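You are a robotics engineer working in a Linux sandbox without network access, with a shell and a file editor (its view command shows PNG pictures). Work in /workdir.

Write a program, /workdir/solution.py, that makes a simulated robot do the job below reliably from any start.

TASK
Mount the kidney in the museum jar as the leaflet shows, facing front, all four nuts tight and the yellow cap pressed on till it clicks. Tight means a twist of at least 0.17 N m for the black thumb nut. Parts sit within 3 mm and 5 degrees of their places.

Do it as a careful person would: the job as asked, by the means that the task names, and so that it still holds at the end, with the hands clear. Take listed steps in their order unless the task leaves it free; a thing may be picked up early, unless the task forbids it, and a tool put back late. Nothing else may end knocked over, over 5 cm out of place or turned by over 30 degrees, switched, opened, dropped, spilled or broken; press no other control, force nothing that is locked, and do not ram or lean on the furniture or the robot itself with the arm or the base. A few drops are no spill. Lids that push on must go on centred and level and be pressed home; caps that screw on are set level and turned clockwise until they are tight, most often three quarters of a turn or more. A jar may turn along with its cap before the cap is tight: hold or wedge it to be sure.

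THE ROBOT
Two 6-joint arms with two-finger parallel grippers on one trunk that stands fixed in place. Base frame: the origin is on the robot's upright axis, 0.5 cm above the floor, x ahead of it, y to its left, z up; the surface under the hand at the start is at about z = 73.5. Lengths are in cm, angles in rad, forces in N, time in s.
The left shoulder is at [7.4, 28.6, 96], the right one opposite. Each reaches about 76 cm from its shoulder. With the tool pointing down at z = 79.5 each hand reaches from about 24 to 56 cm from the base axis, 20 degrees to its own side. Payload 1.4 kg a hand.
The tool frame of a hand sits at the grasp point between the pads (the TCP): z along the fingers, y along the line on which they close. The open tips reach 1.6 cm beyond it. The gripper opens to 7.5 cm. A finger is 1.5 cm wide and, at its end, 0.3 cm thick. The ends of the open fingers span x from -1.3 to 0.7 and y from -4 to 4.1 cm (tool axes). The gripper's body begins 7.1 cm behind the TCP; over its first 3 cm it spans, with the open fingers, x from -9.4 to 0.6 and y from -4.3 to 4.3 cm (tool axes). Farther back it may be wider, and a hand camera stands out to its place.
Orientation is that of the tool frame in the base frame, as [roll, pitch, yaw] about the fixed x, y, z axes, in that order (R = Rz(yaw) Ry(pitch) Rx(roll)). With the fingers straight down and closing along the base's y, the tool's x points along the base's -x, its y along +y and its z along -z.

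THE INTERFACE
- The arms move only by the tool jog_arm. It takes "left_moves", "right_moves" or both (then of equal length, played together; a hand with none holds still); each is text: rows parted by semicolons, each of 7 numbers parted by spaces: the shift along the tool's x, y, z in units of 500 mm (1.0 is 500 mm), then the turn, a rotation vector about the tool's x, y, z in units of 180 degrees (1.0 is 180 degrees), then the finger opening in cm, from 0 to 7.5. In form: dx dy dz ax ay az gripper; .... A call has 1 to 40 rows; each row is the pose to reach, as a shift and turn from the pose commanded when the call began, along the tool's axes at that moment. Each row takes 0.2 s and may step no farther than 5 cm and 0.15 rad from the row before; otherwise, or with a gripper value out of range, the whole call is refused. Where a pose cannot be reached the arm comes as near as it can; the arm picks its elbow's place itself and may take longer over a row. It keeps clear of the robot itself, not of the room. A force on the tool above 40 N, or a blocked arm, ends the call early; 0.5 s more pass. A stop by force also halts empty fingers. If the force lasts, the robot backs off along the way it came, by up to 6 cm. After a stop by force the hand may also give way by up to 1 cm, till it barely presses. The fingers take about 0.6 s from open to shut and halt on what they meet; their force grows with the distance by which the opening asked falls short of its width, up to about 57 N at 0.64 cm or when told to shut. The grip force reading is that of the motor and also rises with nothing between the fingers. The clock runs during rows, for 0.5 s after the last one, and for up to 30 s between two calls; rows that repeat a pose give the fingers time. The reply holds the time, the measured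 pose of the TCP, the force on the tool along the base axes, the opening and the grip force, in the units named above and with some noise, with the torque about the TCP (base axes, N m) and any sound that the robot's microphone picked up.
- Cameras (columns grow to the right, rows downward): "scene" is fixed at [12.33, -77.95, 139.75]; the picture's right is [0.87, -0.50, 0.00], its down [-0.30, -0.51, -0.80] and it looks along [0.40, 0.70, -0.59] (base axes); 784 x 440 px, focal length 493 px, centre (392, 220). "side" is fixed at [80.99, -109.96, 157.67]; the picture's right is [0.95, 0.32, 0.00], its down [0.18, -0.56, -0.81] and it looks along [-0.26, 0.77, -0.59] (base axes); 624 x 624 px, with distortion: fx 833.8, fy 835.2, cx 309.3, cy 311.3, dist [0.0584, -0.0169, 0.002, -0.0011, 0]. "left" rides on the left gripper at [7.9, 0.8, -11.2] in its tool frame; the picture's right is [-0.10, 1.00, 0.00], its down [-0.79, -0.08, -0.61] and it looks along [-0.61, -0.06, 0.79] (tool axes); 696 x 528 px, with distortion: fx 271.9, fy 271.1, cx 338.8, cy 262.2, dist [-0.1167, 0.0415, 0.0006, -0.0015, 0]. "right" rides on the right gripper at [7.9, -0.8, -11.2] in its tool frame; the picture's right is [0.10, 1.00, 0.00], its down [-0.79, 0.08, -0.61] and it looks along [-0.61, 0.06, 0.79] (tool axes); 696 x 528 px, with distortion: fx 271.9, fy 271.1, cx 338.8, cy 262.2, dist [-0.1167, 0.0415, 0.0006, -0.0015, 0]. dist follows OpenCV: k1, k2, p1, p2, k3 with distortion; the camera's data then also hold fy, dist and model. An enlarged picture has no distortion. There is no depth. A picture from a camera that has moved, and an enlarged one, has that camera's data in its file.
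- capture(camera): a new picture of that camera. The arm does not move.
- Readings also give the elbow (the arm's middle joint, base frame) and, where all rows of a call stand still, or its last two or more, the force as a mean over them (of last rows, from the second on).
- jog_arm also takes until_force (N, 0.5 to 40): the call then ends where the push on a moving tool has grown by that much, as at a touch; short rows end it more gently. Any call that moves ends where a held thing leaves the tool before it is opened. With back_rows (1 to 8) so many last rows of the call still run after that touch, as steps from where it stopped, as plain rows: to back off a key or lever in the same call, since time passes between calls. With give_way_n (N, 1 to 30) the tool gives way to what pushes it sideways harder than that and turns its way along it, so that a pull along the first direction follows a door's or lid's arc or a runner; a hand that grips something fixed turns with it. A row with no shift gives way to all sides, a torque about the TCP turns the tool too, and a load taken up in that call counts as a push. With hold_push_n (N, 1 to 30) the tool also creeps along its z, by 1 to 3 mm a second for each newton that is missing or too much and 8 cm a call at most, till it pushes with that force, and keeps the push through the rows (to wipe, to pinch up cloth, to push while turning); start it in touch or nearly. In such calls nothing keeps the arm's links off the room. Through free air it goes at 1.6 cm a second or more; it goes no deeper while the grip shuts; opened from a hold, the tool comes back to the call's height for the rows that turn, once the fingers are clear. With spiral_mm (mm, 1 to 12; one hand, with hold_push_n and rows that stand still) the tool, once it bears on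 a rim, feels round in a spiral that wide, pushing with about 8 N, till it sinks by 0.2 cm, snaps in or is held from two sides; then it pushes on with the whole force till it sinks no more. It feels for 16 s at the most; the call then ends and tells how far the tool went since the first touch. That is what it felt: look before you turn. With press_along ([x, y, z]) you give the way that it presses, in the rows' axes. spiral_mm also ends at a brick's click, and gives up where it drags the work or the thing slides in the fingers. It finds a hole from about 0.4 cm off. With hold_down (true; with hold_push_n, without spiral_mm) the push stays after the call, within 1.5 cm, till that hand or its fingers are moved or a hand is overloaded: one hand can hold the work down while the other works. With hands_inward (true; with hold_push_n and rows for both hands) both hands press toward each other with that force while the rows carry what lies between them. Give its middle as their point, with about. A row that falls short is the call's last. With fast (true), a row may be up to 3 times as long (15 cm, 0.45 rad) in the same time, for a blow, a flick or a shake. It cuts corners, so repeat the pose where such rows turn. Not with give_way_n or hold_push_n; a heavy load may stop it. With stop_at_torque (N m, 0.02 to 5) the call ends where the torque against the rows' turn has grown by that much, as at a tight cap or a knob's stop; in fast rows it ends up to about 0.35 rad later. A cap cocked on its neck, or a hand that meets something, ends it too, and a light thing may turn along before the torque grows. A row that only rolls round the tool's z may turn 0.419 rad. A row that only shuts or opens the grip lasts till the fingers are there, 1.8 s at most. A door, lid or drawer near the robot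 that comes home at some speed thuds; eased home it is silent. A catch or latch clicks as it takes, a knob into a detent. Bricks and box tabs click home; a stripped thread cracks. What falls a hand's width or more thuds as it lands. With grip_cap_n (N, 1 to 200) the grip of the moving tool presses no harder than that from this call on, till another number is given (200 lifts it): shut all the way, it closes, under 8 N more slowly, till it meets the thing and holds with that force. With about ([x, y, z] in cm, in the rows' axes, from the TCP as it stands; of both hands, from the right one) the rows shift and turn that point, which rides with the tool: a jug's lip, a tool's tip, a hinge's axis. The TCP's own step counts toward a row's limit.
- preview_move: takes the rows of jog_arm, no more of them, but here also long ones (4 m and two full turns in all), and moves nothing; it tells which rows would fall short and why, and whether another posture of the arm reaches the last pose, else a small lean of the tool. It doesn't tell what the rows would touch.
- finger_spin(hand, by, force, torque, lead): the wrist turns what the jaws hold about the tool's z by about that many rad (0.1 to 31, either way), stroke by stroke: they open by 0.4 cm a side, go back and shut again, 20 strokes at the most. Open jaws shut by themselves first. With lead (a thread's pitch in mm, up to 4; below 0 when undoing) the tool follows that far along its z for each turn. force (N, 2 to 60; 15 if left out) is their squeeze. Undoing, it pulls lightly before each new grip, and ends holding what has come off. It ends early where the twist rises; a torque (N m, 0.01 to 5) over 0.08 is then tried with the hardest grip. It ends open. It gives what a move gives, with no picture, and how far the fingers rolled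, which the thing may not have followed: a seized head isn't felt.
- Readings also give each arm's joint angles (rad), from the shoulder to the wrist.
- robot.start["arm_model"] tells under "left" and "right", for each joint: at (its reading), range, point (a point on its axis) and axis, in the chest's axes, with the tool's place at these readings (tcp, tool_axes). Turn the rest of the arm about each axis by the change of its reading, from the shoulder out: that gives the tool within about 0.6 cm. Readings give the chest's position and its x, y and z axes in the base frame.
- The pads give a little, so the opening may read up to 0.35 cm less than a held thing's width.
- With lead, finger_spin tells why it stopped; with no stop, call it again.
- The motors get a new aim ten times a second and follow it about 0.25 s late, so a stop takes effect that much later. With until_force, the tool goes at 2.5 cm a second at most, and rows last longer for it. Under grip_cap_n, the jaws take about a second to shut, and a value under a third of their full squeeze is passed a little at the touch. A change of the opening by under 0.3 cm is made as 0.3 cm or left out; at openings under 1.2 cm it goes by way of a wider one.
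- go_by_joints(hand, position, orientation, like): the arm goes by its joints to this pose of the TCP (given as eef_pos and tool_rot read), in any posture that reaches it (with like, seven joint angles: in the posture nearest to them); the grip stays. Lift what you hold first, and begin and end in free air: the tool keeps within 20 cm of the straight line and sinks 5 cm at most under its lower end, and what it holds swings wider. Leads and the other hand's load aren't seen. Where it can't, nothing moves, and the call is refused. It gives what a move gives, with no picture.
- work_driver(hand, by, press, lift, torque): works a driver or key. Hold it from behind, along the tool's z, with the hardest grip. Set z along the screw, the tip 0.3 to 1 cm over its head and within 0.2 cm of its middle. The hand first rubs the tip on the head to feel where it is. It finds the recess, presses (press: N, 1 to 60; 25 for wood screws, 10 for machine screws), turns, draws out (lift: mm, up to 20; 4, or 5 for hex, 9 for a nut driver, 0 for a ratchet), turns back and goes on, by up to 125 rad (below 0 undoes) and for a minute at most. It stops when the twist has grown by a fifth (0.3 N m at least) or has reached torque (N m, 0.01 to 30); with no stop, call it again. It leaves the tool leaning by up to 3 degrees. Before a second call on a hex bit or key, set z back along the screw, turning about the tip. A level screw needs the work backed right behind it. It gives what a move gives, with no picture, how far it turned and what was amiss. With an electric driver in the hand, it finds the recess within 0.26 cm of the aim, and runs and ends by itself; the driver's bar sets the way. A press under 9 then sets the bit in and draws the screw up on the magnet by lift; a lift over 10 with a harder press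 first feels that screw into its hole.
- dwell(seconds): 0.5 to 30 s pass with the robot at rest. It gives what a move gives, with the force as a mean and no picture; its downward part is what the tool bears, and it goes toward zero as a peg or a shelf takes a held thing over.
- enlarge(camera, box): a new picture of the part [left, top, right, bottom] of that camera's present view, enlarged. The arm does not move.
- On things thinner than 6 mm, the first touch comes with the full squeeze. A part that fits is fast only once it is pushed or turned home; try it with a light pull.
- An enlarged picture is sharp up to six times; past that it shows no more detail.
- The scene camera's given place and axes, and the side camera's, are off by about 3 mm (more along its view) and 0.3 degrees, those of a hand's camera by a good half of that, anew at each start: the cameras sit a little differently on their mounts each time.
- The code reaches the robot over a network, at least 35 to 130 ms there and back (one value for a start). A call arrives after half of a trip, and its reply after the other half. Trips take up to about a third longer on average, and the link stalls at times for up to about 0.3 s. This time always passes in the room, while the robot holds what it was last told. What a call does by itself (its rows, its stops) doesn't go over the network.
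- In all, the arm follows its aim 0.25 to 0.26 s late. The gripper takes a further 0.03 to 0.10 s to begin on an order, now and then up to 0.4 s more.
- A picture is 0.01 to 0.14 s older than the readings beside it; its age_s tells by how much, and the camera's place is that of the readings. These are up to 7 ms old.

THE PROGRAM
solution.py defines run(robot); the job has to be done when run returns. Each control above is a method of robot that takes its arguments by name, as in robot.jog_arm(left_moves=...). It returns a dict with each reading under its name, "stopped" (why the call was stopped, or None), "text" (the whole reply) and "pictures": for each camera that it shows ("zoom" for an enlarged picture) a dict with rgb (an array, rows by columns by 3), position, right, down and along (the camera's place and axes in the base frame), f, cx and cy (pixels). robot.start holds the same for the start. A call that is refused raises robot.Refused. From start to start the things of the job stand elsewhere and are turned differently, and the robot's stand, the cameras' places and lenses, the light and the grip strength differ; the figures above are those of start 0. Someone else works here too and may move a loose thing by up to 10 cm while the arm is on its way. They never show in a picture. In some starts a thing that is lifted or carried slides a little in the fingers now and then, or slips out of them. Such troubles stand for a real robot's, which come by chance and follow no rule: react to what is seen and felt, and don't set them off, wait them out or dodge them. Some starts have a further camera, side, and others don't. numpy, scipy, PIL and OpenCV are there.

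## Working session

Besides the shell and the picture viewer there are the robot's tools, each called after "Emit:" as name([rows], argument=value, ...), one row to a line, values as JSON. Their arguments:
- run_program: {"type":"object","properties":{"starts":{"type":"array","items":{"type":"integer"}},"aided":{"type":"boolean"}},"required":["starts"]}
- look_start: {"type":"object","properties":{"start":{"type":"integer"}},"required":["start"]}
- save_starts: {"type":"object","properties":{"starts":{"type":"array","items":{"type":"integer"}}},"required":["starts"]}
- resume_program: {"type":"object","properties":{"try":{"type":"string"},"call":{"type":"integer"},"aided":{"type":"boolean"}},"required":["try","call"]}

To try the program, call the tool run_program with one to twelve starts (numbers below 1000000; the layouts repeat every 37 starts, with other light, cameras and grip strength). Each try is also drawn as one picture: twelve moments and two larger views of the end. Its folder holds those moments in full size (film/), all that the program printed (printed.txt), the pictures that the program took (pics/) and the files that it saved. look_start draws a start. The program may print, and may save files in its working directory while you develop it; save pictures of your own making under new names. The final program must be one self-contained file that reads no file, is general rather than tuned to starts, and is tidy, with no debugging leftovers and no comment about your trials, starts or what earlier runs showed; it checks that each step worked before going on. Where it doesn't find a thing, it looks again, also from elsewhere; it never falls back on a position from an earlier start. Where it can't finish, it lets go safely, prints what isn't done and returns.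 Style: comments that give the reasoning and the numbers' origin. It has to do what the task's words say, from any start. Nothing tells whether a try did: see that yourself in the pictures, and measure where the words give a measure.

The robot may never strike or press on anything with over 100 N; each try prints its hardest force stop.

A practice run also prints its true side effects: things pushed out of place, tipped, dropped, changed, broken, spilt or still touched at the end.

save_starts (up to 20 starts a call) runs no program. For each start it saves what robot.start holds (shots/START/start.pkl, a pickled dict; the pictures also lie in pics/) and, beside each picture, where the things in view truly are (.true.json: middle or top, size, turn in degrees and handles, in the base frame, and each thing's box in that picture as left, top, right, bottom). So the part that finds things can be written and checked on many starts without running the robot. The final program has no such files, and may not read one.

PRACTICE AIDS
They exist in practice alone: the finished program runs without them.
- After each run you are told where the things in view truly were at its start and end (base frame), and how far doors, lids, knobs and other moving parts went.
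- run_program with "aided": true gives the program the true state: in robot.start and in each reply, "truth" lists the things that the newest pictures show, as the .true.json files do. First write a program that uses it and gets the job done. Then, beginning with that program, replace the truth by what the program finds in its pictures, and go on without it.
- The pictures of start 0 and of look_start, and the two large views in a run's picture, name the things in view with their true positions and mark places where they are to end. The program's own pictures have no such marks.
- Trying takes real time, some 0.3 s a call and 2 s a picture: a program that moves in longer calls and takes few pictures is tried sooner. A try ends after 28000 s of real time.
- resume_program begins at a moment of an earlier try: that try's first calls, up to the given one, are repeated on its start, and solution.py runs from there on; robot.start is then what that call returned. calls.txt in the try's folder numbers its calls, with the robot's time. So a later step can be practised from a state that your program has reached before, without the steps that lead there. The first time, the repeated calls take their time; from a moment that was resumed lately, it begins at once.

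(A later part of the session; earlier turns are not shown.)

Emit:
run_program(starts=[153,154,155,156,157,158,159,160,161,162,163,164])

```text
start 153: the program ran to its end; ended at 475 s after 423 calls; force stops 0; side effects: none; picture: runs/081_start153/film.png
truly, at the start (base frame, cm): blue backing plate middle [52.6, 28.0, 80.9], turned -52.0 degrees; kidney mount middle [47.0, 23.7, 80.9], turned -52.0 degrees; red fibre gasket middle [34.2, 19.4, 76.1], turned -72.0 degrees; clear jar lid middle [78.5, -15.3, 75.9], turned -133.0 degrees; black thumb nut middle [48.7, -4.5, 75.2], turned 68.0 degrees; black thumb nut middle [52.4, -25.2, 75.2], turned 125.0 degrees; black thumb nut middle [65.1, -8.8, 75.2], turned -33.0 degrees; black thumb nut middle [50.7, -19.2, 75.2], turned 12.0 degrees; yellow filler cap middle [57.9, -23.7, 75.3], turned -110.0 degrees; gasket rest middle [34.2, 19.4, 75.2], turned -72.0 degrees; plate holder middle [49.7, 25.8, 76.2], turned -52.0 degrees; museum jar middle [57.1, 3.4, 82.8], turned -60.0 degrees
truly, at the end (base frame, cm): blue backing plate middle [58.8, 4.3, 82.3], turned -59.0 degrees; kidney mount middle [56.6, 3.0, 82.3], turned -60.0 degrees; red fibre gasket middle [57.2, 3.3, 88.7], turned -60.0 degrees; clear jar lid middle [75.6, -16.2, 75.9], turned -135.0 degrees; black thumb nut middle [48.7, -4.5, 75.2], turned 68.0 degrees; black thumb nut middle [52.4, -25.2, 75.2], turned 125.0 degrees; black thumb nut middle [65.1, -8.8, 75.2], turned -33.0 degrees; black thumb nut middle [50.7, -19.2, 75.2], turned 12.0 degrees; yellow filler cap middle [57.9, -23.7, 75.3], turned -110.0 degrees; gasket rest middle [34.2, 19.4, 75.2], turned -72.0 degrees; plate holder middle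 [49.6, 25.8, 76.2], turned -52.0 degrees
Mishap: the left arm stopped in row 6 (left hand): the held thing left the tool; the commanded pose is now the measured one
Mishap: the right arm can't reach there
Mishap: the right arm can't reach there
Mishap: the right arm can't reach there
Mishap: the right arm can't reach there
Mishap: the right arm can't reach there
Not done: the lid on the gasket; nut 1 on and tight; nut 2 on and tight; nut 3 on and tight; nut 4 on and tight; the cap pressed on; clearing the hands

start 154: the program ran to its end; ended at 1929 s after 1201 calls; force stops 0; side effects: none; picture: runs/081_start154/film.png
truly, at the start (base frame, cm): blue backing plate middle [70.9, 27.8, 80.2], turned -88.0 degrees; kidney mount middle [63.8, 27.6, 80.2], turned -88.0 degrees; red fibre gasket middle [48.0, 32.0, 75.4], turned -72.0 degrees; clear jar lid middle [59.3, -14.0, 75.2], turned -98.0 degrees; black thumb nut middle [38.3, -8.7, 74.5], turned 0.0 degrees; black thumb nut middle [41.7, -15.2, 74.5], turned -18.0 degrees; black thumb nut middle [40.2, 2.7, 74.5], turned -66.0 degrees; black thumb nut middle [45.4, -4.9, 74.5], turned 8.0 degrees; yellow filler cap middle [40.2, -22.4, 74.6], turned 103.0 degrees; gasket rest middle [48.0, 32.0, 74.5], turned -72.0 degrees; museum jar middle [55.9, 9.0, 82.2], turned -90.0 degrees; molar tooth middle [61.8, -50.3, 77.1], turned -90.0 degrees; incisor tooth middle [61.8, -56.1, 77.4], turned -90.0 degrees; plate holder middle [67.3, 27.7, 75.5], turned -88.0 degrees; premolar tooth middle [61.9, -61.9, 77.2], turned -90.0 degrees
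truly, at the end (base frame, cm): blue backing plate middle [57.9, 9.1, 81.6], turned -90.0 degrees; kidney mount middle [55.3, 9.1, 81.6], turned -90.0 degrees; red fibre gasket middle [55.9, 9.0, 88.0], turned -90.0 degrees; clear jar lid middle [56.0, 8.9, 89.6], turned -90.0 degrees; black thumb nut middle [52.0, 2.2, 89.7], turned -70.0 degrees; black thumb nut middle [59.8, 15.8, 89.7], turned 4.0 degrees; black thumb nut middle [52.0, 15.8, 89.7], turned -27.0 degrees; black thumb nut middle [59.8, 2.2, 89.7], turned -96.0 degrees; yellow filler cap middle [56.0, 8.9, 90.5], turned -178.0 degrees; gasket rest middle [48.0, 32.0, 74.5], turned -72.0 degrees; molar tooth middle [61.8, -50.3, 77.1], turned -90.0 degrees; incisor tooth middle [61.8, -56.1, 77.4], turned -90.0 degrees
Mishap: the right arm stopped in row 5 (right hand): the held thing left the tool; the commanded pose is now the measured one
The kidney is mounted and the jar is closed.

start 155: the program ran to its end; ended at 1815 s after 1137 calls; force stops 0; side effects: none; picture: runs/081_start155/film.png
truly, at the start (base frame, cm): blue backing plate middle [71.2, 16.4, 79.4], turned -81.0 degrees; kidney mount middle [64.2, 15.3, 79.4], turned -81.0 degrees; red fibre gasket middle [44.2, 25.1, 74.6], turned -111.0 degrees; clear jar lid middle [60.2, -37.9, 74.5], turned 145.0 degrees; black thumb nut middle [40.1, -20.0, 73.7], turned 17.0 degrees; black thumb nut middle [35.9, -13.5, 73.7], turned 56.0 degrees; black thumb nut middle [46.8, -18.6, 73.7], turned 124.0 degrees; black thumb nut middle [35.1, -21.4, 73.7], turned -31.0 degrees; yellow filler cap middle [46.7, -28.4, 73.8], turned -16.0 degrees; museum jar middle [54.5, -3.8, 81.4], turned -92.0 degrees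; gasket rest middle [44.2, 25.1, 73.7], turned -111.0 degrees
truly, at the end (base frame, cm): blue backing plate middle [56.3, -4.0, 80.8], turned -95.0 degrees; kidney mount middle [53.7, -3.8, 80.8], turned -95.0 degrees; red fibre gasket middle [54.4, -3.8, 87.2], turned -94.0 degrees; clear jar lid middle [54.5, -3.9, 88.8], turned -95.0 degrees; black thumb nut middle [49.9, -10.2, 88.9], turned -7.0 degrees; black thumb nut middle [58.8, 2.7, 88.9], turned 83.0 degrees; black thumb nut middle [51.0, 3.3, 88.9], turned 32.0 degrees; black thumb nut middle [57.7, -10.9, 88.9], turned -110.0 degrees; yellow filler cap middle [54.5, -3.9, 89.8], turned -25.0 degrees; gasket rest middle [44.2, 25.1, 73.7], turned -111.0 degrees
Mishap: the cap doesn't sit right
The kidney is mounted and the jar is closed.

start 156: the program ran to its end; ended at 2295 s after 1348 calls; force stops 0; side effects: none; picture: runs/081_start156/film.png
truly, at the start (base frame, cm): blue backing plate middle [78.3, 15.1, 80.9], turned -123.0 degrees; kidney mount middle [72.4, 18.9, 80.9], turned -123.0 degrees; red fibre gasket middle [53.7, 22.7, 76.1], turned -71.0 degrees; clear jar lid middle [66.0, -27.1, 75.9], turned 146.0 degrees; black thumb nut middle [47.2, -15.0, 75.2], turned 40.0 degrees; black thumb nut middle [45.0, -22.9, 75.2], turned -2.0 degrees; black thumb nut middle [50.8, -21.3, 75.2], turned -1.0 degrees; black thumb nut middle [46.1, -27.2, 75.2], turned -1.0 degrees; yellow filler cap middle [51.2, -47.4, 75.3], turned -131.0 degrees; museum jar middle [58.9, -3.7, 82.8], turned -88.0 degrees; gasket rest middle [53.7, 22.7, 75.2], turned -71.0 degrees
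truly, at the end (base frame, cm): blue backing plate middle [60.8, -3.6, 82.3], turned -89.0 degrees; kidney mount middle [58.3, -3.8, 82.3], turned -89.0 degrees; red fibre gasket middle [59.0, -3.8, 88.7], turned -89.0 degrees; clear jar lid middle [59.0, -3.8, 90.3], turned 91.0 degrees; black thumb nut middle [62.6, 3.2, 90.4], turned -32.0 degrees; black thumb nut middle [54.8, 3.0, 90.4], turned -19.0 degrees; black thumb nut middle [55.2, -10.6, 90.4], turned -37.0 degrees; black thumb nut middle [63.0, -10.4, 90.4], turned 28.0 degrees; yellow filler cap middle [51.7, -47.5, 75.3], turned -136.0 degrees; gasket rest middle [53.7, 22.7, 75.2], turned -71.0 degrees
Mishap: I don't see the jar where it should be
Mishap: I don't see the jar where it should be
Mishap: I don't see the jar where it should be
Mishap: I don't see the jar where it should be
Mishap: I don't see the jar where it should be
Not done: the cap pressed on; clearing the hands

start 157: the program ran to its end; ended at 1990 s after 1357 calls; force stops 0; side effects: none; picture: runs/081_start157/film.png
truly, at the start (base frame, cm): blue backing plate middle [66.2, 25.8, 79.5], turned -106.0 degrees; kidney mount middle [59.4, 27.8, 79.5], turned -106.0 degrees; red fibre gasket middle [45.4, 21.9, 74.7], turned -89.0 degrees; clear jar lid middle [72.2, -23.7, 74.5], turned -25.0 degrees; black thumb nut middle [47.0, -9.6, 73.8], turned -18.0 degrees; black thumb nut middle [45.9, -20.4, 73.8], turned 8.0 degrees; black thumb nut middle [47.8, -4.3, 73.8], turned -2.0 degrees; black thumb nut middle [54.5, -22.4, 73.8], turned 39.0 degrees; yellow filler cap middle [51.4, -36.2, 73.9], turned 114.0 degrees; gasket rest middle [45.4, 21.9, 73.8], turned -89.0 degrees
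truly, at the end (base frame, cm): blue backing plate middle [61.8, 2.3, 80.9], turned -88.0 degrees; kidney mount middle [59.3, 2.1, 80.9], turned -88.0 degrees; red fibre gasket middle [60.0, 2.2, 87.3], turned -88.0 degrees; clear jar lid middle [60.0, 2.1, 88.9], turned -88.0 degrees; black thumb nut middle [64.0, -4.4, 89.0], turned -113.0 degrees; black thumb nut middle [63.6, 9.2, 89.0], turned -63.0 degrees; black thumb nut middle [55.8, 8.9, 89.0], turned -119.0 degrees; black thumb nut middle [56.2, -4.7, 89.0], turned -1.0 degrees; yellow filler cap middle [60.0, 2.1, 89.8], turned 132.0 degrees; gasket rest middle [45.4, 21.9, 73.8], turned -89.0 degrees
Mishap: I don't see the nut where it should be
The kidney is mounted and the jar is closed.

start 158: the program ran to its end; ended at 1729 s after 1160 calls; force stops 0; side effects: none; picture: runs/081_start158/film.png
truly, at the start (base frame, cm): blue backing plate middle [70.3, 21.1, 79.7], turned -73.0 degrees; kidney mount middle [63.6, 19.0, 79.7], turned -73.0 degrees; red fibre gasket middle [38.1, 22.7, 74.9], turned -81.0 degrees; clear jar lid middle [54.9, -21.2, 74.7], turned -77.0 degrees; black thumb nut middle [37.0, -16.3, 74.0], turned 81.0 degrees; black thumb nut middle [42.1, -9.0, 74.0], turned 19.0 degrees; black thumb nut middle [36.9, -3.7, 74.0], turned 60.0 degrees; black thumb nut middle [43.8, -15.5, 74.0], turned 7.0 degrees; yellow filler cap middle [38.9, -29.3, 74.1], turned -84.0 degrees; gasket rest middle [38.1, 22.7, 74.0], turned -81.0 degrees; museum jar middle [52.3, 1.3, 81.6], turned -92.0 degrees; plate holder middle [66.9, 20.0, 75.0], turned -73.0 degrees
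truly, at the end (base frame, cm): blue backing plate middle [54.2, 1.2, 81.1], turned -92.0 degrees; kidney mount middle [51.6, 1.2, 81.1], turned -92.0 degrees; red fibre gasket middle [52.3, 1.3, 87.5], turned -92.0 degrees; clear jar lid middle [52.2, 1.3, 89.1], turned -92.0 degrees; black thumb nut middle [48.1, -5.4, 89.2], turned 80.0 degrees; black thumb nut middle [48.6, 8.2, 89.2], turned -54.0 degrees; black thumb nut middle [55.9, -5.7, 89.2], turned 0.0 degrees; black thumb nut middle [56.4, 7.9, 89.2], turned -27.0 degrees; yellow filler cap middle [52.2, 1.3, 90.0], turned -68.0 degrees; gasket rest middle [38.1, 22.7, 74.0], turned -81.0 degrees; molar tooth middle [55.5, -58.2, 76.6], turned -92.0 degrees; incisor tooth middle [55.2, -64.0, 76.9], turned -92.0 degrees
Mishap: the left arm stopped in row 4 (left hand): the held thing left the tool; the commanded pose is now the measured one
The kidney is mounted and the jar is closed.

start 159: the program ran to its end; ended at 1850 s after 1260 calls; force stops 0; side effects: none; picture: runs/081_start159/film.png
truly, at the start (base frame, cm): blue backing plate middle [63.7, 35.9, 80.1], turned -93.0 degrees; kidney mount middle [56.7, 36.2, 80.1], turned -93.0 degrees; red fibre gasket middle [45.0, 32.6, 75.3], turned -96.0 degrees; clear jar lid middle [58.4, -12.1, 75.1], turned 99.0 degrees; black thumb nut middle [35.7, -3.9, 74.4], turned 23.0 degrees; black thumb nut middle [40.9, -15.7, 74.4], turned 0.0 degrees; black thumb nut middle [41.5, -5.8, 74.4], turned 77.0 degrees; black thumb nut middle [44.9, -11.1, 74.4], turned -30.0 degrees; yellow filler cap middle [49.3, -24.9, 74.5], turned 134.0 degrees; molar tooth middle [55.0, -47.7, 77.0], turned -96.0 degrees; incisor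 tooth middle [54.5, -53.4, 77.3], turned -96.0 degrees; gasket rest middle [45.0, 32.6, 74.4], turned -96.0 degrees; premolar tooth middle [53.9, -59.2, 77.2], turned -96.0 degrees; wisdom tooth middle [53.4, -65.0, 76.9], turned -96.0 degrees; canine tooth middle [61.6, -48.3, 77.6], turned -96.0 degrees; tooth holder middle [57.5, -56.6, 75.5], turned -96.0 degrees
truly, at the end (base frame, cm): blue backing plate middle [55.9, 11.8, 81.5], turned -84.0 degrees; kidney mount middle [53.4, 11.6, 81.5], turned -84.0 degrees; red fibre gasket middle [54.0, 11.8, 87.9], turned -84.0 degrees; clear jar lid middle [53.9, 11.6, 89.5], turned 96.0 degrees; black thumb nut middle [50.8, 4.5, 89.6], turned -78.0 degrees; black thumb nut middle [58.5, 5.3, 89.6], turned 31.0 degrees; black thumb nut middle [57.2, 18.8, 89.6], turned 81.0 degrees; black thumb nut middle [49.4, 18.1, 89.6], turned -60.0 degrees; yellow filler cap middle [53.9, 11.6, 90.4], turned 170.0 degrees; gasket rest middle [45.0, 32.6, 74.4], turned -96.0 degrees; molar tooth middle [55.0, -47.7, 77.0], turned -96.0 degrees; incisor tooth middle [54.5, -53.4, 77.3], turned -96.0 degrees; premolar tooth middle [53.9, -59.2, 77.2], turned -96.0 degrees; canine tooth middle [61.6, -48.3, 77.6], turned -96.0 degrees; wisdom tooth middle [53.4, -65.0, 76.9], turned -96.0 degrees; tooth holder middle [57.5, -56.6, 75.5], turned -96.0 degrees
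Mishap: the left arm stopped in row 6 (left hand): the held thing left the tool; the commanded pose is now the measured one
The kidney is mounted and the jar is closed.

start 160: the program ran to its end; ended at 1860 s after 1133 calls; force stops 0; side effects: none; picture: runs/081_start160/film.png
truly, at the start (base frame, cm): blue backing plate middle [67.2, 10.8, 80.5], turned -82.0 degrees; kidney mount middle [60.2, 9.9, 80.4], turned -82.0 degrees; red fibre gasket middle [41.3, 19.0, 75.7], turned -108.0 degrees; clear jar lid middle [47.4, -32.7, 75.5], turned 79.0 degrees; black thumb nut middle [30.9, -13.2, 74.8], turned -36.0 degrees; black thumb nut middle [34.8, -19.4, 74.8], turned 64.0 degrees; black thumb nut middle [39.6, -18.9, 74.8], turned 159.0 degrees; black thumb nut middle [37.5, -25.9, 74.8], turned -46.0 degrees; yellow filler cap middle [33.0, -38.9, 74.9], turned -37.0 degrees; museum jar middle [50.8, -7.3, 82.4], turned -102.0 degrees; gasket rest middle [41.3, 19.0, 74.8], turned -108.0 degrees
truly, at the end (base frame, cm): blue backing plate middle [51.6, -7.2, 81.9], turned -91.0 degrees; kidney mount middle [49.0, -7.2, 81.9], turned -91.0 degrees; red fibre gasket middle [49.7, -7.3, 88.3], turned -91.0 degrees; clear jar lid middle [49.8, -7.2, 89.9], turned 89.0 degrees; black thumb nut middle [45.7, -14.0, 90.0], turned -125.0 degrees; black thumb nut middle [53.5, -14.1, 90.0], turned 1.0 degrees; black thumb nut middle [45.8, -0.4, 90.0], turned -179.0 degrees; black thumb nut middle [53.6, -0.5, 90.0], turned -75.0 degrees; yellow filler cap middle [49.8, -7.2, 90.8], turned -79.0 degrees; molar tooth middle [43.6, -66.4, 77.4], turned -102.0 degrees; gasket rest middle [41.3, 19.0, 74.8], turned -108.0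 degrees; canine tooth middle [50.1, -67.8, 77.9], turned -102.0 degrees; incisor tooth middle [42.4, -72.1, 77.7], turned -102.0 degrees
The kidney is mounted and the jar is closed.

start 161: the program ran to its end; ended at 1685 s after 1053 calls; force stops 0; side effects: none; picture: runs/081_start161/film.png
truly, at the start (base frame, cm): blue backing plate middle [62.9, 24.6, 79.5], turned -63.0 degrees; kidney mount middle [56.6, 21.4, 79.5], turned -63.0 degrees; red fibre gasket middle [38.3, 27.6, 74.7], turned -55.0 degrees; clear jar lid middle [61.8, -32.4, 74.5], turned -66.0 degrees; black thumb nut middle [50.7, -12.2, 73.8], turned 3.0 degrees; black thumb nut middle [35.0, -18.9, 73.8], turned -140.0 degrees; black thumb nut middle [55.2, -16.5, 73.8], turned 10.0 degrees; black thumb nut middle [51.0, -20.6, 73.8], turned 115.0 degrees; yellow filler cap middle [49.0, -33.7, 73.9], turned -30.0 degrees; gasket rest middle [38.3, 27.6, 73.8], turned -55.0 degrees; museum jar middle [51.3, 0.1, 81.4], turned -83.0 degrees; plate holder middle [59.7, 22.9, 74.8], turned -63.0 degrees
truly, at the end (base frame, cm): blue backing plate middle [53.2, 0.3, 80.9], turned -83.0 degrees; kidney mount middle [50.6, 0.0, 80.9], turned -83.0 degrees; red fibre gasket middle [51.2, 0.2, 87.3], turned -83.0 degrees; clear jar lid middle [51.3, 0.0, 88.9], turned -83.0 degrees; black thumb nut middle [46.6, 6.4, 89.0], turned -122.0 degrees; black thumb nut middle [54.3, 7.3, 89.0], turned -123.0 degrees; black thumb nut middle [55.9, -6.2, 89.0], turned -114.0 degrees; black thumb nut middle [48.1, -7.1, 89.0], turned 98.0 degrees; yellow filler cap middle [51.3, 0.0, 89.8], turned -3.0 degrees; gasket rest middle [38.3, 27.6, 73.8], turned -55.0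 degrees
Mishap: I don't see the cap where it should be
The kidney is mounted and the jar is closed.

start 162: the program ran to its end; ended at 1955 s after 1182 calls; force stops 0; side effects: none; picture: runs/081_start162/film.png
truly, at the start (base frame, cm): blue backing plate middle [69.9, 15.7, 79.8], turned -103.0 degrees; kidney mount middle [63.0, 17.4, 79.7], turned -103.0 degrees; red fibre gasket middle [51.6, 26.3, 75.0], turned -115.0 degrees; clear jar lid middle [65.5, -34.4, 74.8], turned -104.0 degrees; black thumb nut middle [45.0, -3.0, 74.1], turned -33.0 degrees; black thumb nut middle [34.5, -21.7, 74.1], turned -77.0 degrees; black thumb nut middle [39.9, -3.6, 74.1], turned -16.0 degrees; black thumb nut middle [36.7, -14.6, 74.1], turned -13.0 degrees; yellow filler cap middle [43.3, -32.5, 74.2], turned 107.0 degrees; museum jar middle [56.5, -1.4, 81.7], turned -102.0 degrees; gasket rest middle [51.6, 26.3, 74.1], turned -115.0 degrees
truly, at the end (base frame, cm): blue backing plate middle [57.1, -1.3, 81.2], turned -84.0 degrees; kidney mount middle [54.7, -1.5, 81.2], turned -84.0 degrees; red fibre gasket middle [55.2, -1.5, 87.6], turned 96.0 degrees; clear jar lid middle [55.4, -1.6, 89.2], turned -84.0 degrees; black thumb nut middle [50.6, 4.8, 89.3], turned -169.0 degrees; black thumb nut middle [58.4, 5.6, 89.3], turned -63.0 degrees; black thumb nut middle [59.9, -7.9, 89.3], turned -59.0 degrees; black thumb nut middle [52.1, -8.7, 89.3], turned -57.0 degrees; yellow filler cap middle [55.4, -1.6, 90.1], turned 118.0 degrees; molar tooth middle [49.7, -60.6, 76.7], turned -102.0 degrees; gasket rest middle [51.6, 26.3, 74.1], turned -115.0 degrees; incisor tooth middle [48.5, -66.2, 77.0], turned -102.0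 degrees; canine tooth middle [56.2, -61.9, 77.2], turned -102.0 degrees; premolar tooth middle [47.3, -71.9, 76.8], turned -102.0 degrees
The kidney is mounted and the jar is closed.

start 163: the program ran to its end; ended at 1944 s after 1301 calls; force stops 0; side effects: none; picture: runs/081_start163/film.png
truly, at the start (base frame, cm): blue backing plate middle [75.7, 19.1, 80.8], turned -74.0 degrees; kidney mount middle [68.9, 17.2, 80.8], turned -74.0 degrees; red fibre gasket middle [51.7, 24.3, 76.0], turned -101.0 degrees; clear jar lid middle [58.5, -29.7, 75.8], turned 81.0 degrees; black thumb nut middle [50.5, -20.9, 75.1], turned -17.0 degrees; black thumb nut middle [40.0, -9.7, 75.1], turned -46.0 degrees; black thumb nut middle [44.2, -15.4, 75.1], turned -179.0 degrees; black thumb nut middle [42.1, -28.1, 75.1], turned 104.0 degrees; yellow filler cap middle [47.7, -28.9, 75.2], turned 136.0 degrees; molar tooth middle [50.6, -62.7, 77.7], turned -103.0 degrees; incisor tooth middle [49.3, -68.4, 78.0], turned -103.0 degrees; gasket rest middle [51.7, 24.3, 75.1], turned -101.0 degrees; museum jar middle [58.3, -3.6, 82.7], turned -103.0 degrees; premolar tooth middle [48.0, -74.0, 77.8], turned -103.0 degrees; canine tooth middle [57.1, -64.2, 78.2], turned -103.0 degrees; tooth holder middle [51.9, -71.9, 76.2], turned -103.0 degrees
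truly, at the end (base frame, cm): blue backing plate middle [58.9, -3.6, 82.2], turned -91.0 degrees; kidney mount middle [56.4, -3.6, 82.2], turned -91.0 degrees; red fibre gasket middle [57.0, -3.6, 88.6], turned -91.0 degrees; clear jar lid middle [57.1, -3.6, 90.2], turned 89.0 degrees; black thumb nut middle [53.1, -10.3, 90.3], turned -37.0 degrees; black thumb nut middle [53.2, 3.3, 90.3], turned -150.0 degrees; black thumb nut middle [61.0, 3.2, 90.3], turned -171.0 degrees; black thumb nut middle [60.9, -10.4, 90.3], turned 74.0 degrees; yellow filler cap middle [57.1, -3.6, 91.1], turned 141.0 degrees; molar tooth middle [50.6, -62.7, 77.7], turned -103.0 degrees; gasket rest middle [51.7, 24.3, 75.1], turned -101.0 degrees; incisor tooth middle [49.3, -68.4, 78.0], turned -103.0 degrees; canine tooth middle [57.1, -64.2, 78.2], turned -103.0 degrees
Mishap: the right arm stopped in row 8 (right hand): the held thing left the tool; the commanded pose is now the measured one
The kidney is mounted and the jar is closed.

start 164: the program ran to its end; ended at 1708 s after 1049 calls; force stops 0; side effects: none; picture: runs/081_start164/film.png
truly, at the start (base frame, cm): blue backing plate middle [66.5, 16.5, 79.8], turned -75.0 degrees; kidney mount middle [59.7, 14.6, 79.8], turned -75.0 degrees; red fibre gasket middle [43.6, 11.8, 75.0], turned -93.0 degrees; clear jar lid middle [56.6, -33.7, 74.8], turned 91.0 degrees; black thumb nut middle [46.7, -29.2, 74.1], turned 151.0 degrees; black thumb nut middle [31.8, -31.9, 74.1], turned 40.0 degrees; black thumb nut middle [39.4, -19.1, 74.1], turned 87.0 degrees; black thumb nut middle [38.5, -30.3, 74.1], turned -24.0 degrees; yellow filler cap middle [31.6, -26.7, 74.2], turned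 -97.0 degrees; museum jar middle [50.7, -8.5, 81.8], turned -93.0 degrees; gasket rest middle [43.6, 11.8, 74.1], turned -93.0 degrees
truly, at the end (base frame, cm): blue backing plate middle [52.6, -8.6, 81.2], turned -92.0 degrees; kidney mount middle [50.0, -8.5, 81.2], turned -93.0 degrees; red fibre gasket middle [50.6, -8.5, 87.6], turned -93.0 degrees; clear jar lid middle [50.6, -8.6, 89.2], turned 87.0 degrees; black thumb nut middle [54.8, -1.9, 89.3], turned 129.0 degrees; black thumb nut middle [54.2, -15.5, 89.3], turned 99.0 degrees; black thumb nut middle [47.0, -1.5, 89.3], turned 52.0 degrees; black thumb nut middle [46.4, -15.1, 89.3], turned -71.0 degrees; yellow filler cap middle [50.6, -8.6, 90.1], turned -153.0 degrees
The kidney is mounted and the jar is closed.
```

```bash
cd /workdir && cat L; ./L 081.153 'STEP 6' 'xxxx' 200 | head -70
```

```text
#!/bin/bash
# usage: L run.start from-pattern [exclude-regex] [width]
d=$(ls -d /workdir/runs/${1/./*_start}); sed -n "/$2/,\$p" $d/log.txt | grep -Ev "CHECKPOINT|${3:-xxxxx}" | sed 's/  */ /g' | cut -c1-${4:-170}
[286 501s] ===== STEP 6 the lid on the gasket clock 305.1 MB 226
[293 512s] o041 0.4s r:0.80 s:0.87 lid (78.34 -15.21 -0.00 | -0.0 0.0 -133.2) d0.01
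[298 516s] o042 0.3s r:0.77 lid (78.37 -15.20 -0.00 | 0.0 0.0 -133.2) d0.03
[307 522s] draw -0.3 [-0.19 -0.01 -0.13] [0.5 0.1 2.7]
[308 523s] draw 0.0 [-0.12 0.02 -0.22] [2.2 0.8 1.7]
[309 524s] draw 0.3 [-0.27 -0.08 -0.28] [0.7 0.9 3. ]
[310 526s] draw 0.5999999999999999 [-0.59 -0.1 -0.22] [6. 1.6 1.9]
[311 528s] draw 0.8999999999999999 [-0.92 -0.31 -0.23] [4. 1.6 1.7]
[312 529s] draw 1.2 [-1.26 -0.29 -0.32] [4.3 0.8 1.4]
[313 530s] draw 1.4999999999999998 [-1.57 -0.33 -0.29] [4.8 1. 0.7]
[314 532s] draw 1.8 [-1.83 -0.46 -0.37] [-3.6 -1.2 4.3]
[315 533s] draw 2.1 [-2.18 -0.5 -0.26] [3. 1.6 1.9]
[316 535s] draw 2.4 [-2.36 -0.59 -0.31] [4.1 1. 2.3]
[317 536s] draw 2.7 [-2.68 -0.65 -0.35] [3.3 1.6 2.9]
[318 538s] draw 3.0 [-3.09 -0.76 -0.35] [ 1. -0.1 3. ]
[322 543s] o043 0.4s r:0.75 s:0.82 lid (75.31 -16.10 0.00 | 0.0 0.0 -134.0) d1.61
[322 544s] grip right 2.1880411494530905 (0.86 -0.77 2.82 | 180.0 56.0 -42.0)
[327 549s] o044 0.4s r:0.84 lid (75.32 -16.09 0.00 | 0.0 0.0 -134.1) d0.02
[333 554s] o045 0.6s r:0.82 lid (75.34 -16.11 0.00 | 0.0 0.0 -134.2) d0.03
[336 557s] shut 1.89
[352 591s] o046 5.2s r:0.73/0.80/0.92 l:0.87/0.81/0.89 s:0.86/0.78/0.92 lid (1.81 -0.03 2.71 | 140.8 41.9 -51.5) d0.16; jar (56.87 3.45 0.00 | 0.0 0.0 -59.5) d0.01; gasket (0.06 0.07 14.00 | 0.1 -0.0 
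[352 592s] inspect [-0.28 -0.27 2.51 0.31 0.36 -5.95] doubt 0.017
[358 604s] o047 2.0s r:0.71/0.73/0.89 l:0.78/0.79/0.90 s:0.88/0.80/0.92 lid (1.81 -0.02 2.71 | 141.0 42.0 -51.3) d0.01; jar (56.88 3.45 0.00 | 0.0 0.0 -59.4) d0.01; gasket (0.06 0.07 14.00 | 0.1 -0.0 
[358 604s] inspect [-0.02 -0.51 3.14 -0.7 0.15 -0.37] doubt 0.016
[370 620s] o048 2.3s r:0.70/0.68/0.88 l:0.77/0.81/0.90 s:0.86/0.79/0.93 lid (1.81 -0.02 2.71 | 141.2 42.0 -51.1) d0.00; jar (56.88 3.45 0.00 | 0.0 0.0 -59.4) d0.00; gasket (0.06 0.07 14.00 | 0.0 -0.0 
[370 620s] inspect [-0.02 0.09 2.96 0.32 -0.18 -0.02] doubt 0.016
[370 620s] TROUBLE the right arm can't reach there
[376 631s] o049 0.4s l:0.91 s:0.83 holder (49.36 25.82 -0.00 | 0.0 -0.0 -52.0) d0.07
[379 635s] o050 0.6s l:0.78/0.96 s:0.74/0.92 jar (56.88 3.44 0.00 | 0.0 0.0 -59.4) d0.01; gasket (0.06 0.07 14.00 | 0.1 -0.0 0.0) d0.00
[379 636s] TROUBLE the right arm can't reach there
[384 643s] o051 0.4s l:0.91 s:0.81 holder (49.37 25.83 -0.00 | 0.0 -0.0 -52.1) d0.02
[387 647s] o052 1.2s l:0.80/0.95 s:0.75/0.92 jar (56.88 3.44 0.00 | 0.0 0.0 -59.4) d0.00; gasket (0.06 0.07 14.00 | 0.1 -0.0 0.0) d0.00
[387 649s] TROUBLE the right arm can't reach there
[392 656s] o053 0.3s l:0.91 s:0.80 holder (49.37 25.84 -0.00 | 0.0 -0.0 -52.0) d0.00
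[395 659s] o054 0.6s l:0.80/0.95 s:0.75/0.93 jar (56.88 3.44 0.00 | 0.0 0.0 -59.4) d0.00; gasket (0.06 0.07 14.00 | 0.1 -0.0 0.0) d0.00
[395 660s] TROUBLE the right arm can't reach there
[400 667s] o055 0.3s l:0.91 s:0.81 holder (49.36 25.85 -0.00 | 0.0 -0.0 -52.0) d0.00
[403 671s] o056 0.6s l:0.80/0.95 s:0.75/0.93 jar (56.88 3.44 0.00 | 0.0 0.0 -59.4) d0.00; gasket (0.06 0.07 14.00 | 0.1 -0.0 0.0) d0.00
[403 672s] TROUBLE the right arm can't reach there
```

```bash
cd /workdir && ./L 081.156 'STEP 11' 'xxxx' 260 | head -50
```

```text
[1224 3270s] ===== STEP 11 the cap pressed on clock 1997.4 MB 226
[1224 3271s] grip right 3.7523326078587433 (0.73 0.00 1.68 | 180.0 44.0 0.0)
[1229 3275s] o105 0.2s r:0.96 cap (51.23 -47.18 -0.00 | -0.0 -0.0 -180.0) d0.04
[1232 3278s] o106 0.2s r:0.93 cap (51.26 -47.17 -0.00 | 0.0 0.0 -180.0) d0.03
[1238 3282s] shut 2.64
[1249 3321s] o107 13.2s r:0.85/0.48/0.71/0.23/-/0.87/0.87/- l:0.87/0.51/0.75/0.26/0.90/0.92/0.76/0.86 s:-/0.53/0.75/0.34/0.69/0.71/0.88/- cap (0.66 -0.02 1.66 | -179.6 44.5 0.3) d0.09; jar (58.75 -3.47 0.00 | 0.0 0.0 -88.4) d0.01; gasket (0.07 0.08 14.00 | -0.
[1253 3354s] o108 14.4s l:0.89/0.48/0.73/0.29/0.91/0.84/0.72/0.88 r:0.86/0.55/0.76/0.30/-/0.85/0.77/- s:-/0.53/0.75/0.35/0.69/0.73/0.88/- cap (0.66 -0.02 1.66 | -179.7 44.6 0.3) d0.09; jar (58.75 -3.47 0.00 | 0.0 0.0 -88.4) d0.01; gasket (0.07 0.08 14.00 | -0.
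[1253 3354s] TROUBLE I don't see the jar where it should be
[1259 3380s] o109 0.3s l:0.93 s:0.82 holder (73.76 17.70 0.00 | 0.0 0.0 -118.2) d0.02
[1262 3388s] o110 5.4s l:0.77/0.89/0.51/0.81/0.75/0.70/0.72 s:0.55/0.75/0.41/0.77/0.66/0.85/0.85 jar (58.69 -3.48 0.00 | 0.0 0.0 -88.5) d0.05; gasket (0.07 0.08 14.00 | -0.0 0.0 -0.1) d0.00; lid (-0.08 0.11 14.40 | 0.0 0.1 0.1) d0.00; nut (6.79 -3.90 15.20 | 0
[1272 3421s] o111 12.8s r:0.85/0.48/0.72/0.30/-/0.85/0.79/- l:0.87/0.56/0.69/0.40/0.89/0.90/0.82/0.86 s:-/0.51/0.77/0.33/0.70/0.89/0.87/- cap (0.65 -0.02 1.68 | -179.7 44.4 0.3) d0.08; jar (58.70 -3.45 0.00 | 0.0 0.0 -88.4) d0.03; gasket (0.08 0.08 14.00 | -0.
[1276 3450s] o112 13.6s l:0.89/0.49/0.73/0.31/0.87/0.82/0.83/0.87 r:0.87/0.51/0.75/0.36/-/0.86/0.74/- s:-/0.51/0.77/0.34/0.70/0.89/0.87/- cap (0.65 -0.02 1.67 | -179.6 44.6 0.4) d0.08; jar (58.70 -3.46 0.00 | 0.0 0.0 -88.4) d0.02; gasket (0.08 0.08 14.00 | -0.
[1276 3450s] TROUBLE I don't see the jar where it should be
[1282 3473s] o113 0.4s l:0.93 s:0.82 holder (73.70 17.71 0.00 | 0.0 0.0 -118.1) d0.02
[1285 3481s] o114 4.9s l:0.76/0.89/0.51/0.84/0.85/0.84/0.75 s:0.54/0.75/0.38/0.76/0.94/0.85/0.84 jar (58.65 -3.46 0.00 | 0.0 0.0 -88.5) d0.06; gasket (0.07 0.08 14.00 | -0.0 0.0 -0.1) d0.00; lid (-0.07 0.11 14.40 | 0.0 0.1 0.1) d0.00; nut (6.79 -3.90 15.20 | 0
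[1292 3509s] o115 12.4s r:0.79/0.53/0.75/0.25/-/0.79/0.74/- l:0.92/0.51/0.71/0.45/0.90/0.89/0.86/0.83 s:-/0.48/0.77/0.33/0.68/0.88/0.87/- cap (0.65 -0.02 1.68 | -179.6 44.5 0.3) d0.08; jar (58.64 -3.43 0.00 | 0.0 0.0 -88.3) d0.03; gasket (0.08 0.08 14.00 | 0.0
[1296 3536s] o116 12.4s l:0.91/0.52/0.72/0.46/0.89/0.86/0.87/0.85 r:0.81/0.53/0.75/0.27/-/0.77/0.74/- s:-/0.48/0.78/0.34/0.69/0.88/0.87/- cap (0.65 -0.02 1.68 | -179.4 44.5 0.4) d0.08; jar (58.64 -3.43 0.00 | 0.0 0.0 -88.3) d0.03; gasket (0.08 0.08 14.00 | 0.0
[1296 3536s] TROUBLE I don't see the jar where it should be
[1302 3559s] o117 0.3s l:0.93 s:0.82 holder (73.64 17.73 -0.00 | 0.0 0.0 -118.1) d0.02
[1305 3567s] o118 4.6s l:0.76/0.89/0.49/0.83/0.83/0.78/0.73 s:0.54/0.75/0.39/0.77/0.79/0.85/0.85 jar (58.61 -3.45 0.00 | 0.0 0.0 -88.5) d0.05; gasket (0.08 0.08 14.00 | 0.0 0.0 -0.1) d0.00; lid (-0.07 0.11 14.40 | 0.0 0.1 0.1) d0.00; nut (6.79 -3.90 15.20 | 0.
[1311 3594s] o119 12.0s r:0.86/0.51/0.76/0.28/0.96/0.79/0.74/- l:0.86/0.48/0.74/0.33/0.91/0.87/0.72/0.88 s:-/0.53/0.76/0.33/0.72/0.79/0.88/- cap (0.65 -0.02 1.67 | -179.7 44.5 0.3) d0.09; jar (58.60 -3.43 0.00 | 0.0 0.0 -88.3) d0.03; gasket (0.08 0.08 14.00 | 
[1315 3621s] o120 12.6s l:0.89/0.50/0.73/0.34/0.90/0.86/0.71/0.88 r:0.87/0.50/0.77/0.28/0.96/0.79/0.74/- s:-/0.53/0.76/0.35/0.72/0.77/0.88/- cap (0.65 -0.02 1.67 | -179.5 44.5 0.5) d0.08; jar (58.60 -3.43 0.00 | 0.0 0.0 -88.3) d0.03; gasket (0.08 0.08 14.00 | 
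[1315 3621s] TROUBLE I don't see the jar where it should be
[1321 3645s] o121 0.3s l:0.93 s:0.82 holder (73.59 17.75 -0.00 | 0.0 0.0 -118.1) d0.02
[1324 3653s] o122 4.4s l:0.77/0.88/0.50/0.84/0.82/0.79/0.72 s:0.55/0.75/0.38/0.76/0.81/0.86/0.85 jar (58.59 -3.45 0.00 | 0.0 0.0 -88.5) d0.03; gasket (0.08 0.08 14.00 | 0.0 0.0 -0.1) d0.00; lid (-0.07 0.11 14.40 | 0.1 0.1 0.1) d0.00; nut (6.79 -3.90 15.20 | 0.
[1330 3679s] o123 11.5s r:0.88/0.51/0.76/0.31/0.93/0.77/0.79/0.92 l:0.88/0.52/0.74/0.31/0.90/0.86/0.75/0.86 s:-/0.54/0.76/0.33/0.71/0.71/0.88/- cap (0.65 -0.02 1.68 | -179.7 44.5 0.3) d0.08; jar (58.58 -3.42 0.00 | 0.0 0.0 -88.3) d0.03; gasket (0.08 0.08 14.00
[1334 3706s] o124 12.2s l:0.88/0.52/0.74/0.29/0.90/0.86/0.75/0.85 r:0.88/0.52/0.75/0.31/0.93/0.77/0.79/0.92 s:-/0.53/0.76/0.33/0.72/0.73/0.88/- cap (0.65 -0.02 1.68 | -179.6 44.5 0.5) d0.08; jar (58.57 -3.42 0.00 | 0.0 0.0 -88.3) d0.03; gasket (0.08 0.08 14.00
[1334 3706s] TROUBLE I don't see the jar where it should be
```

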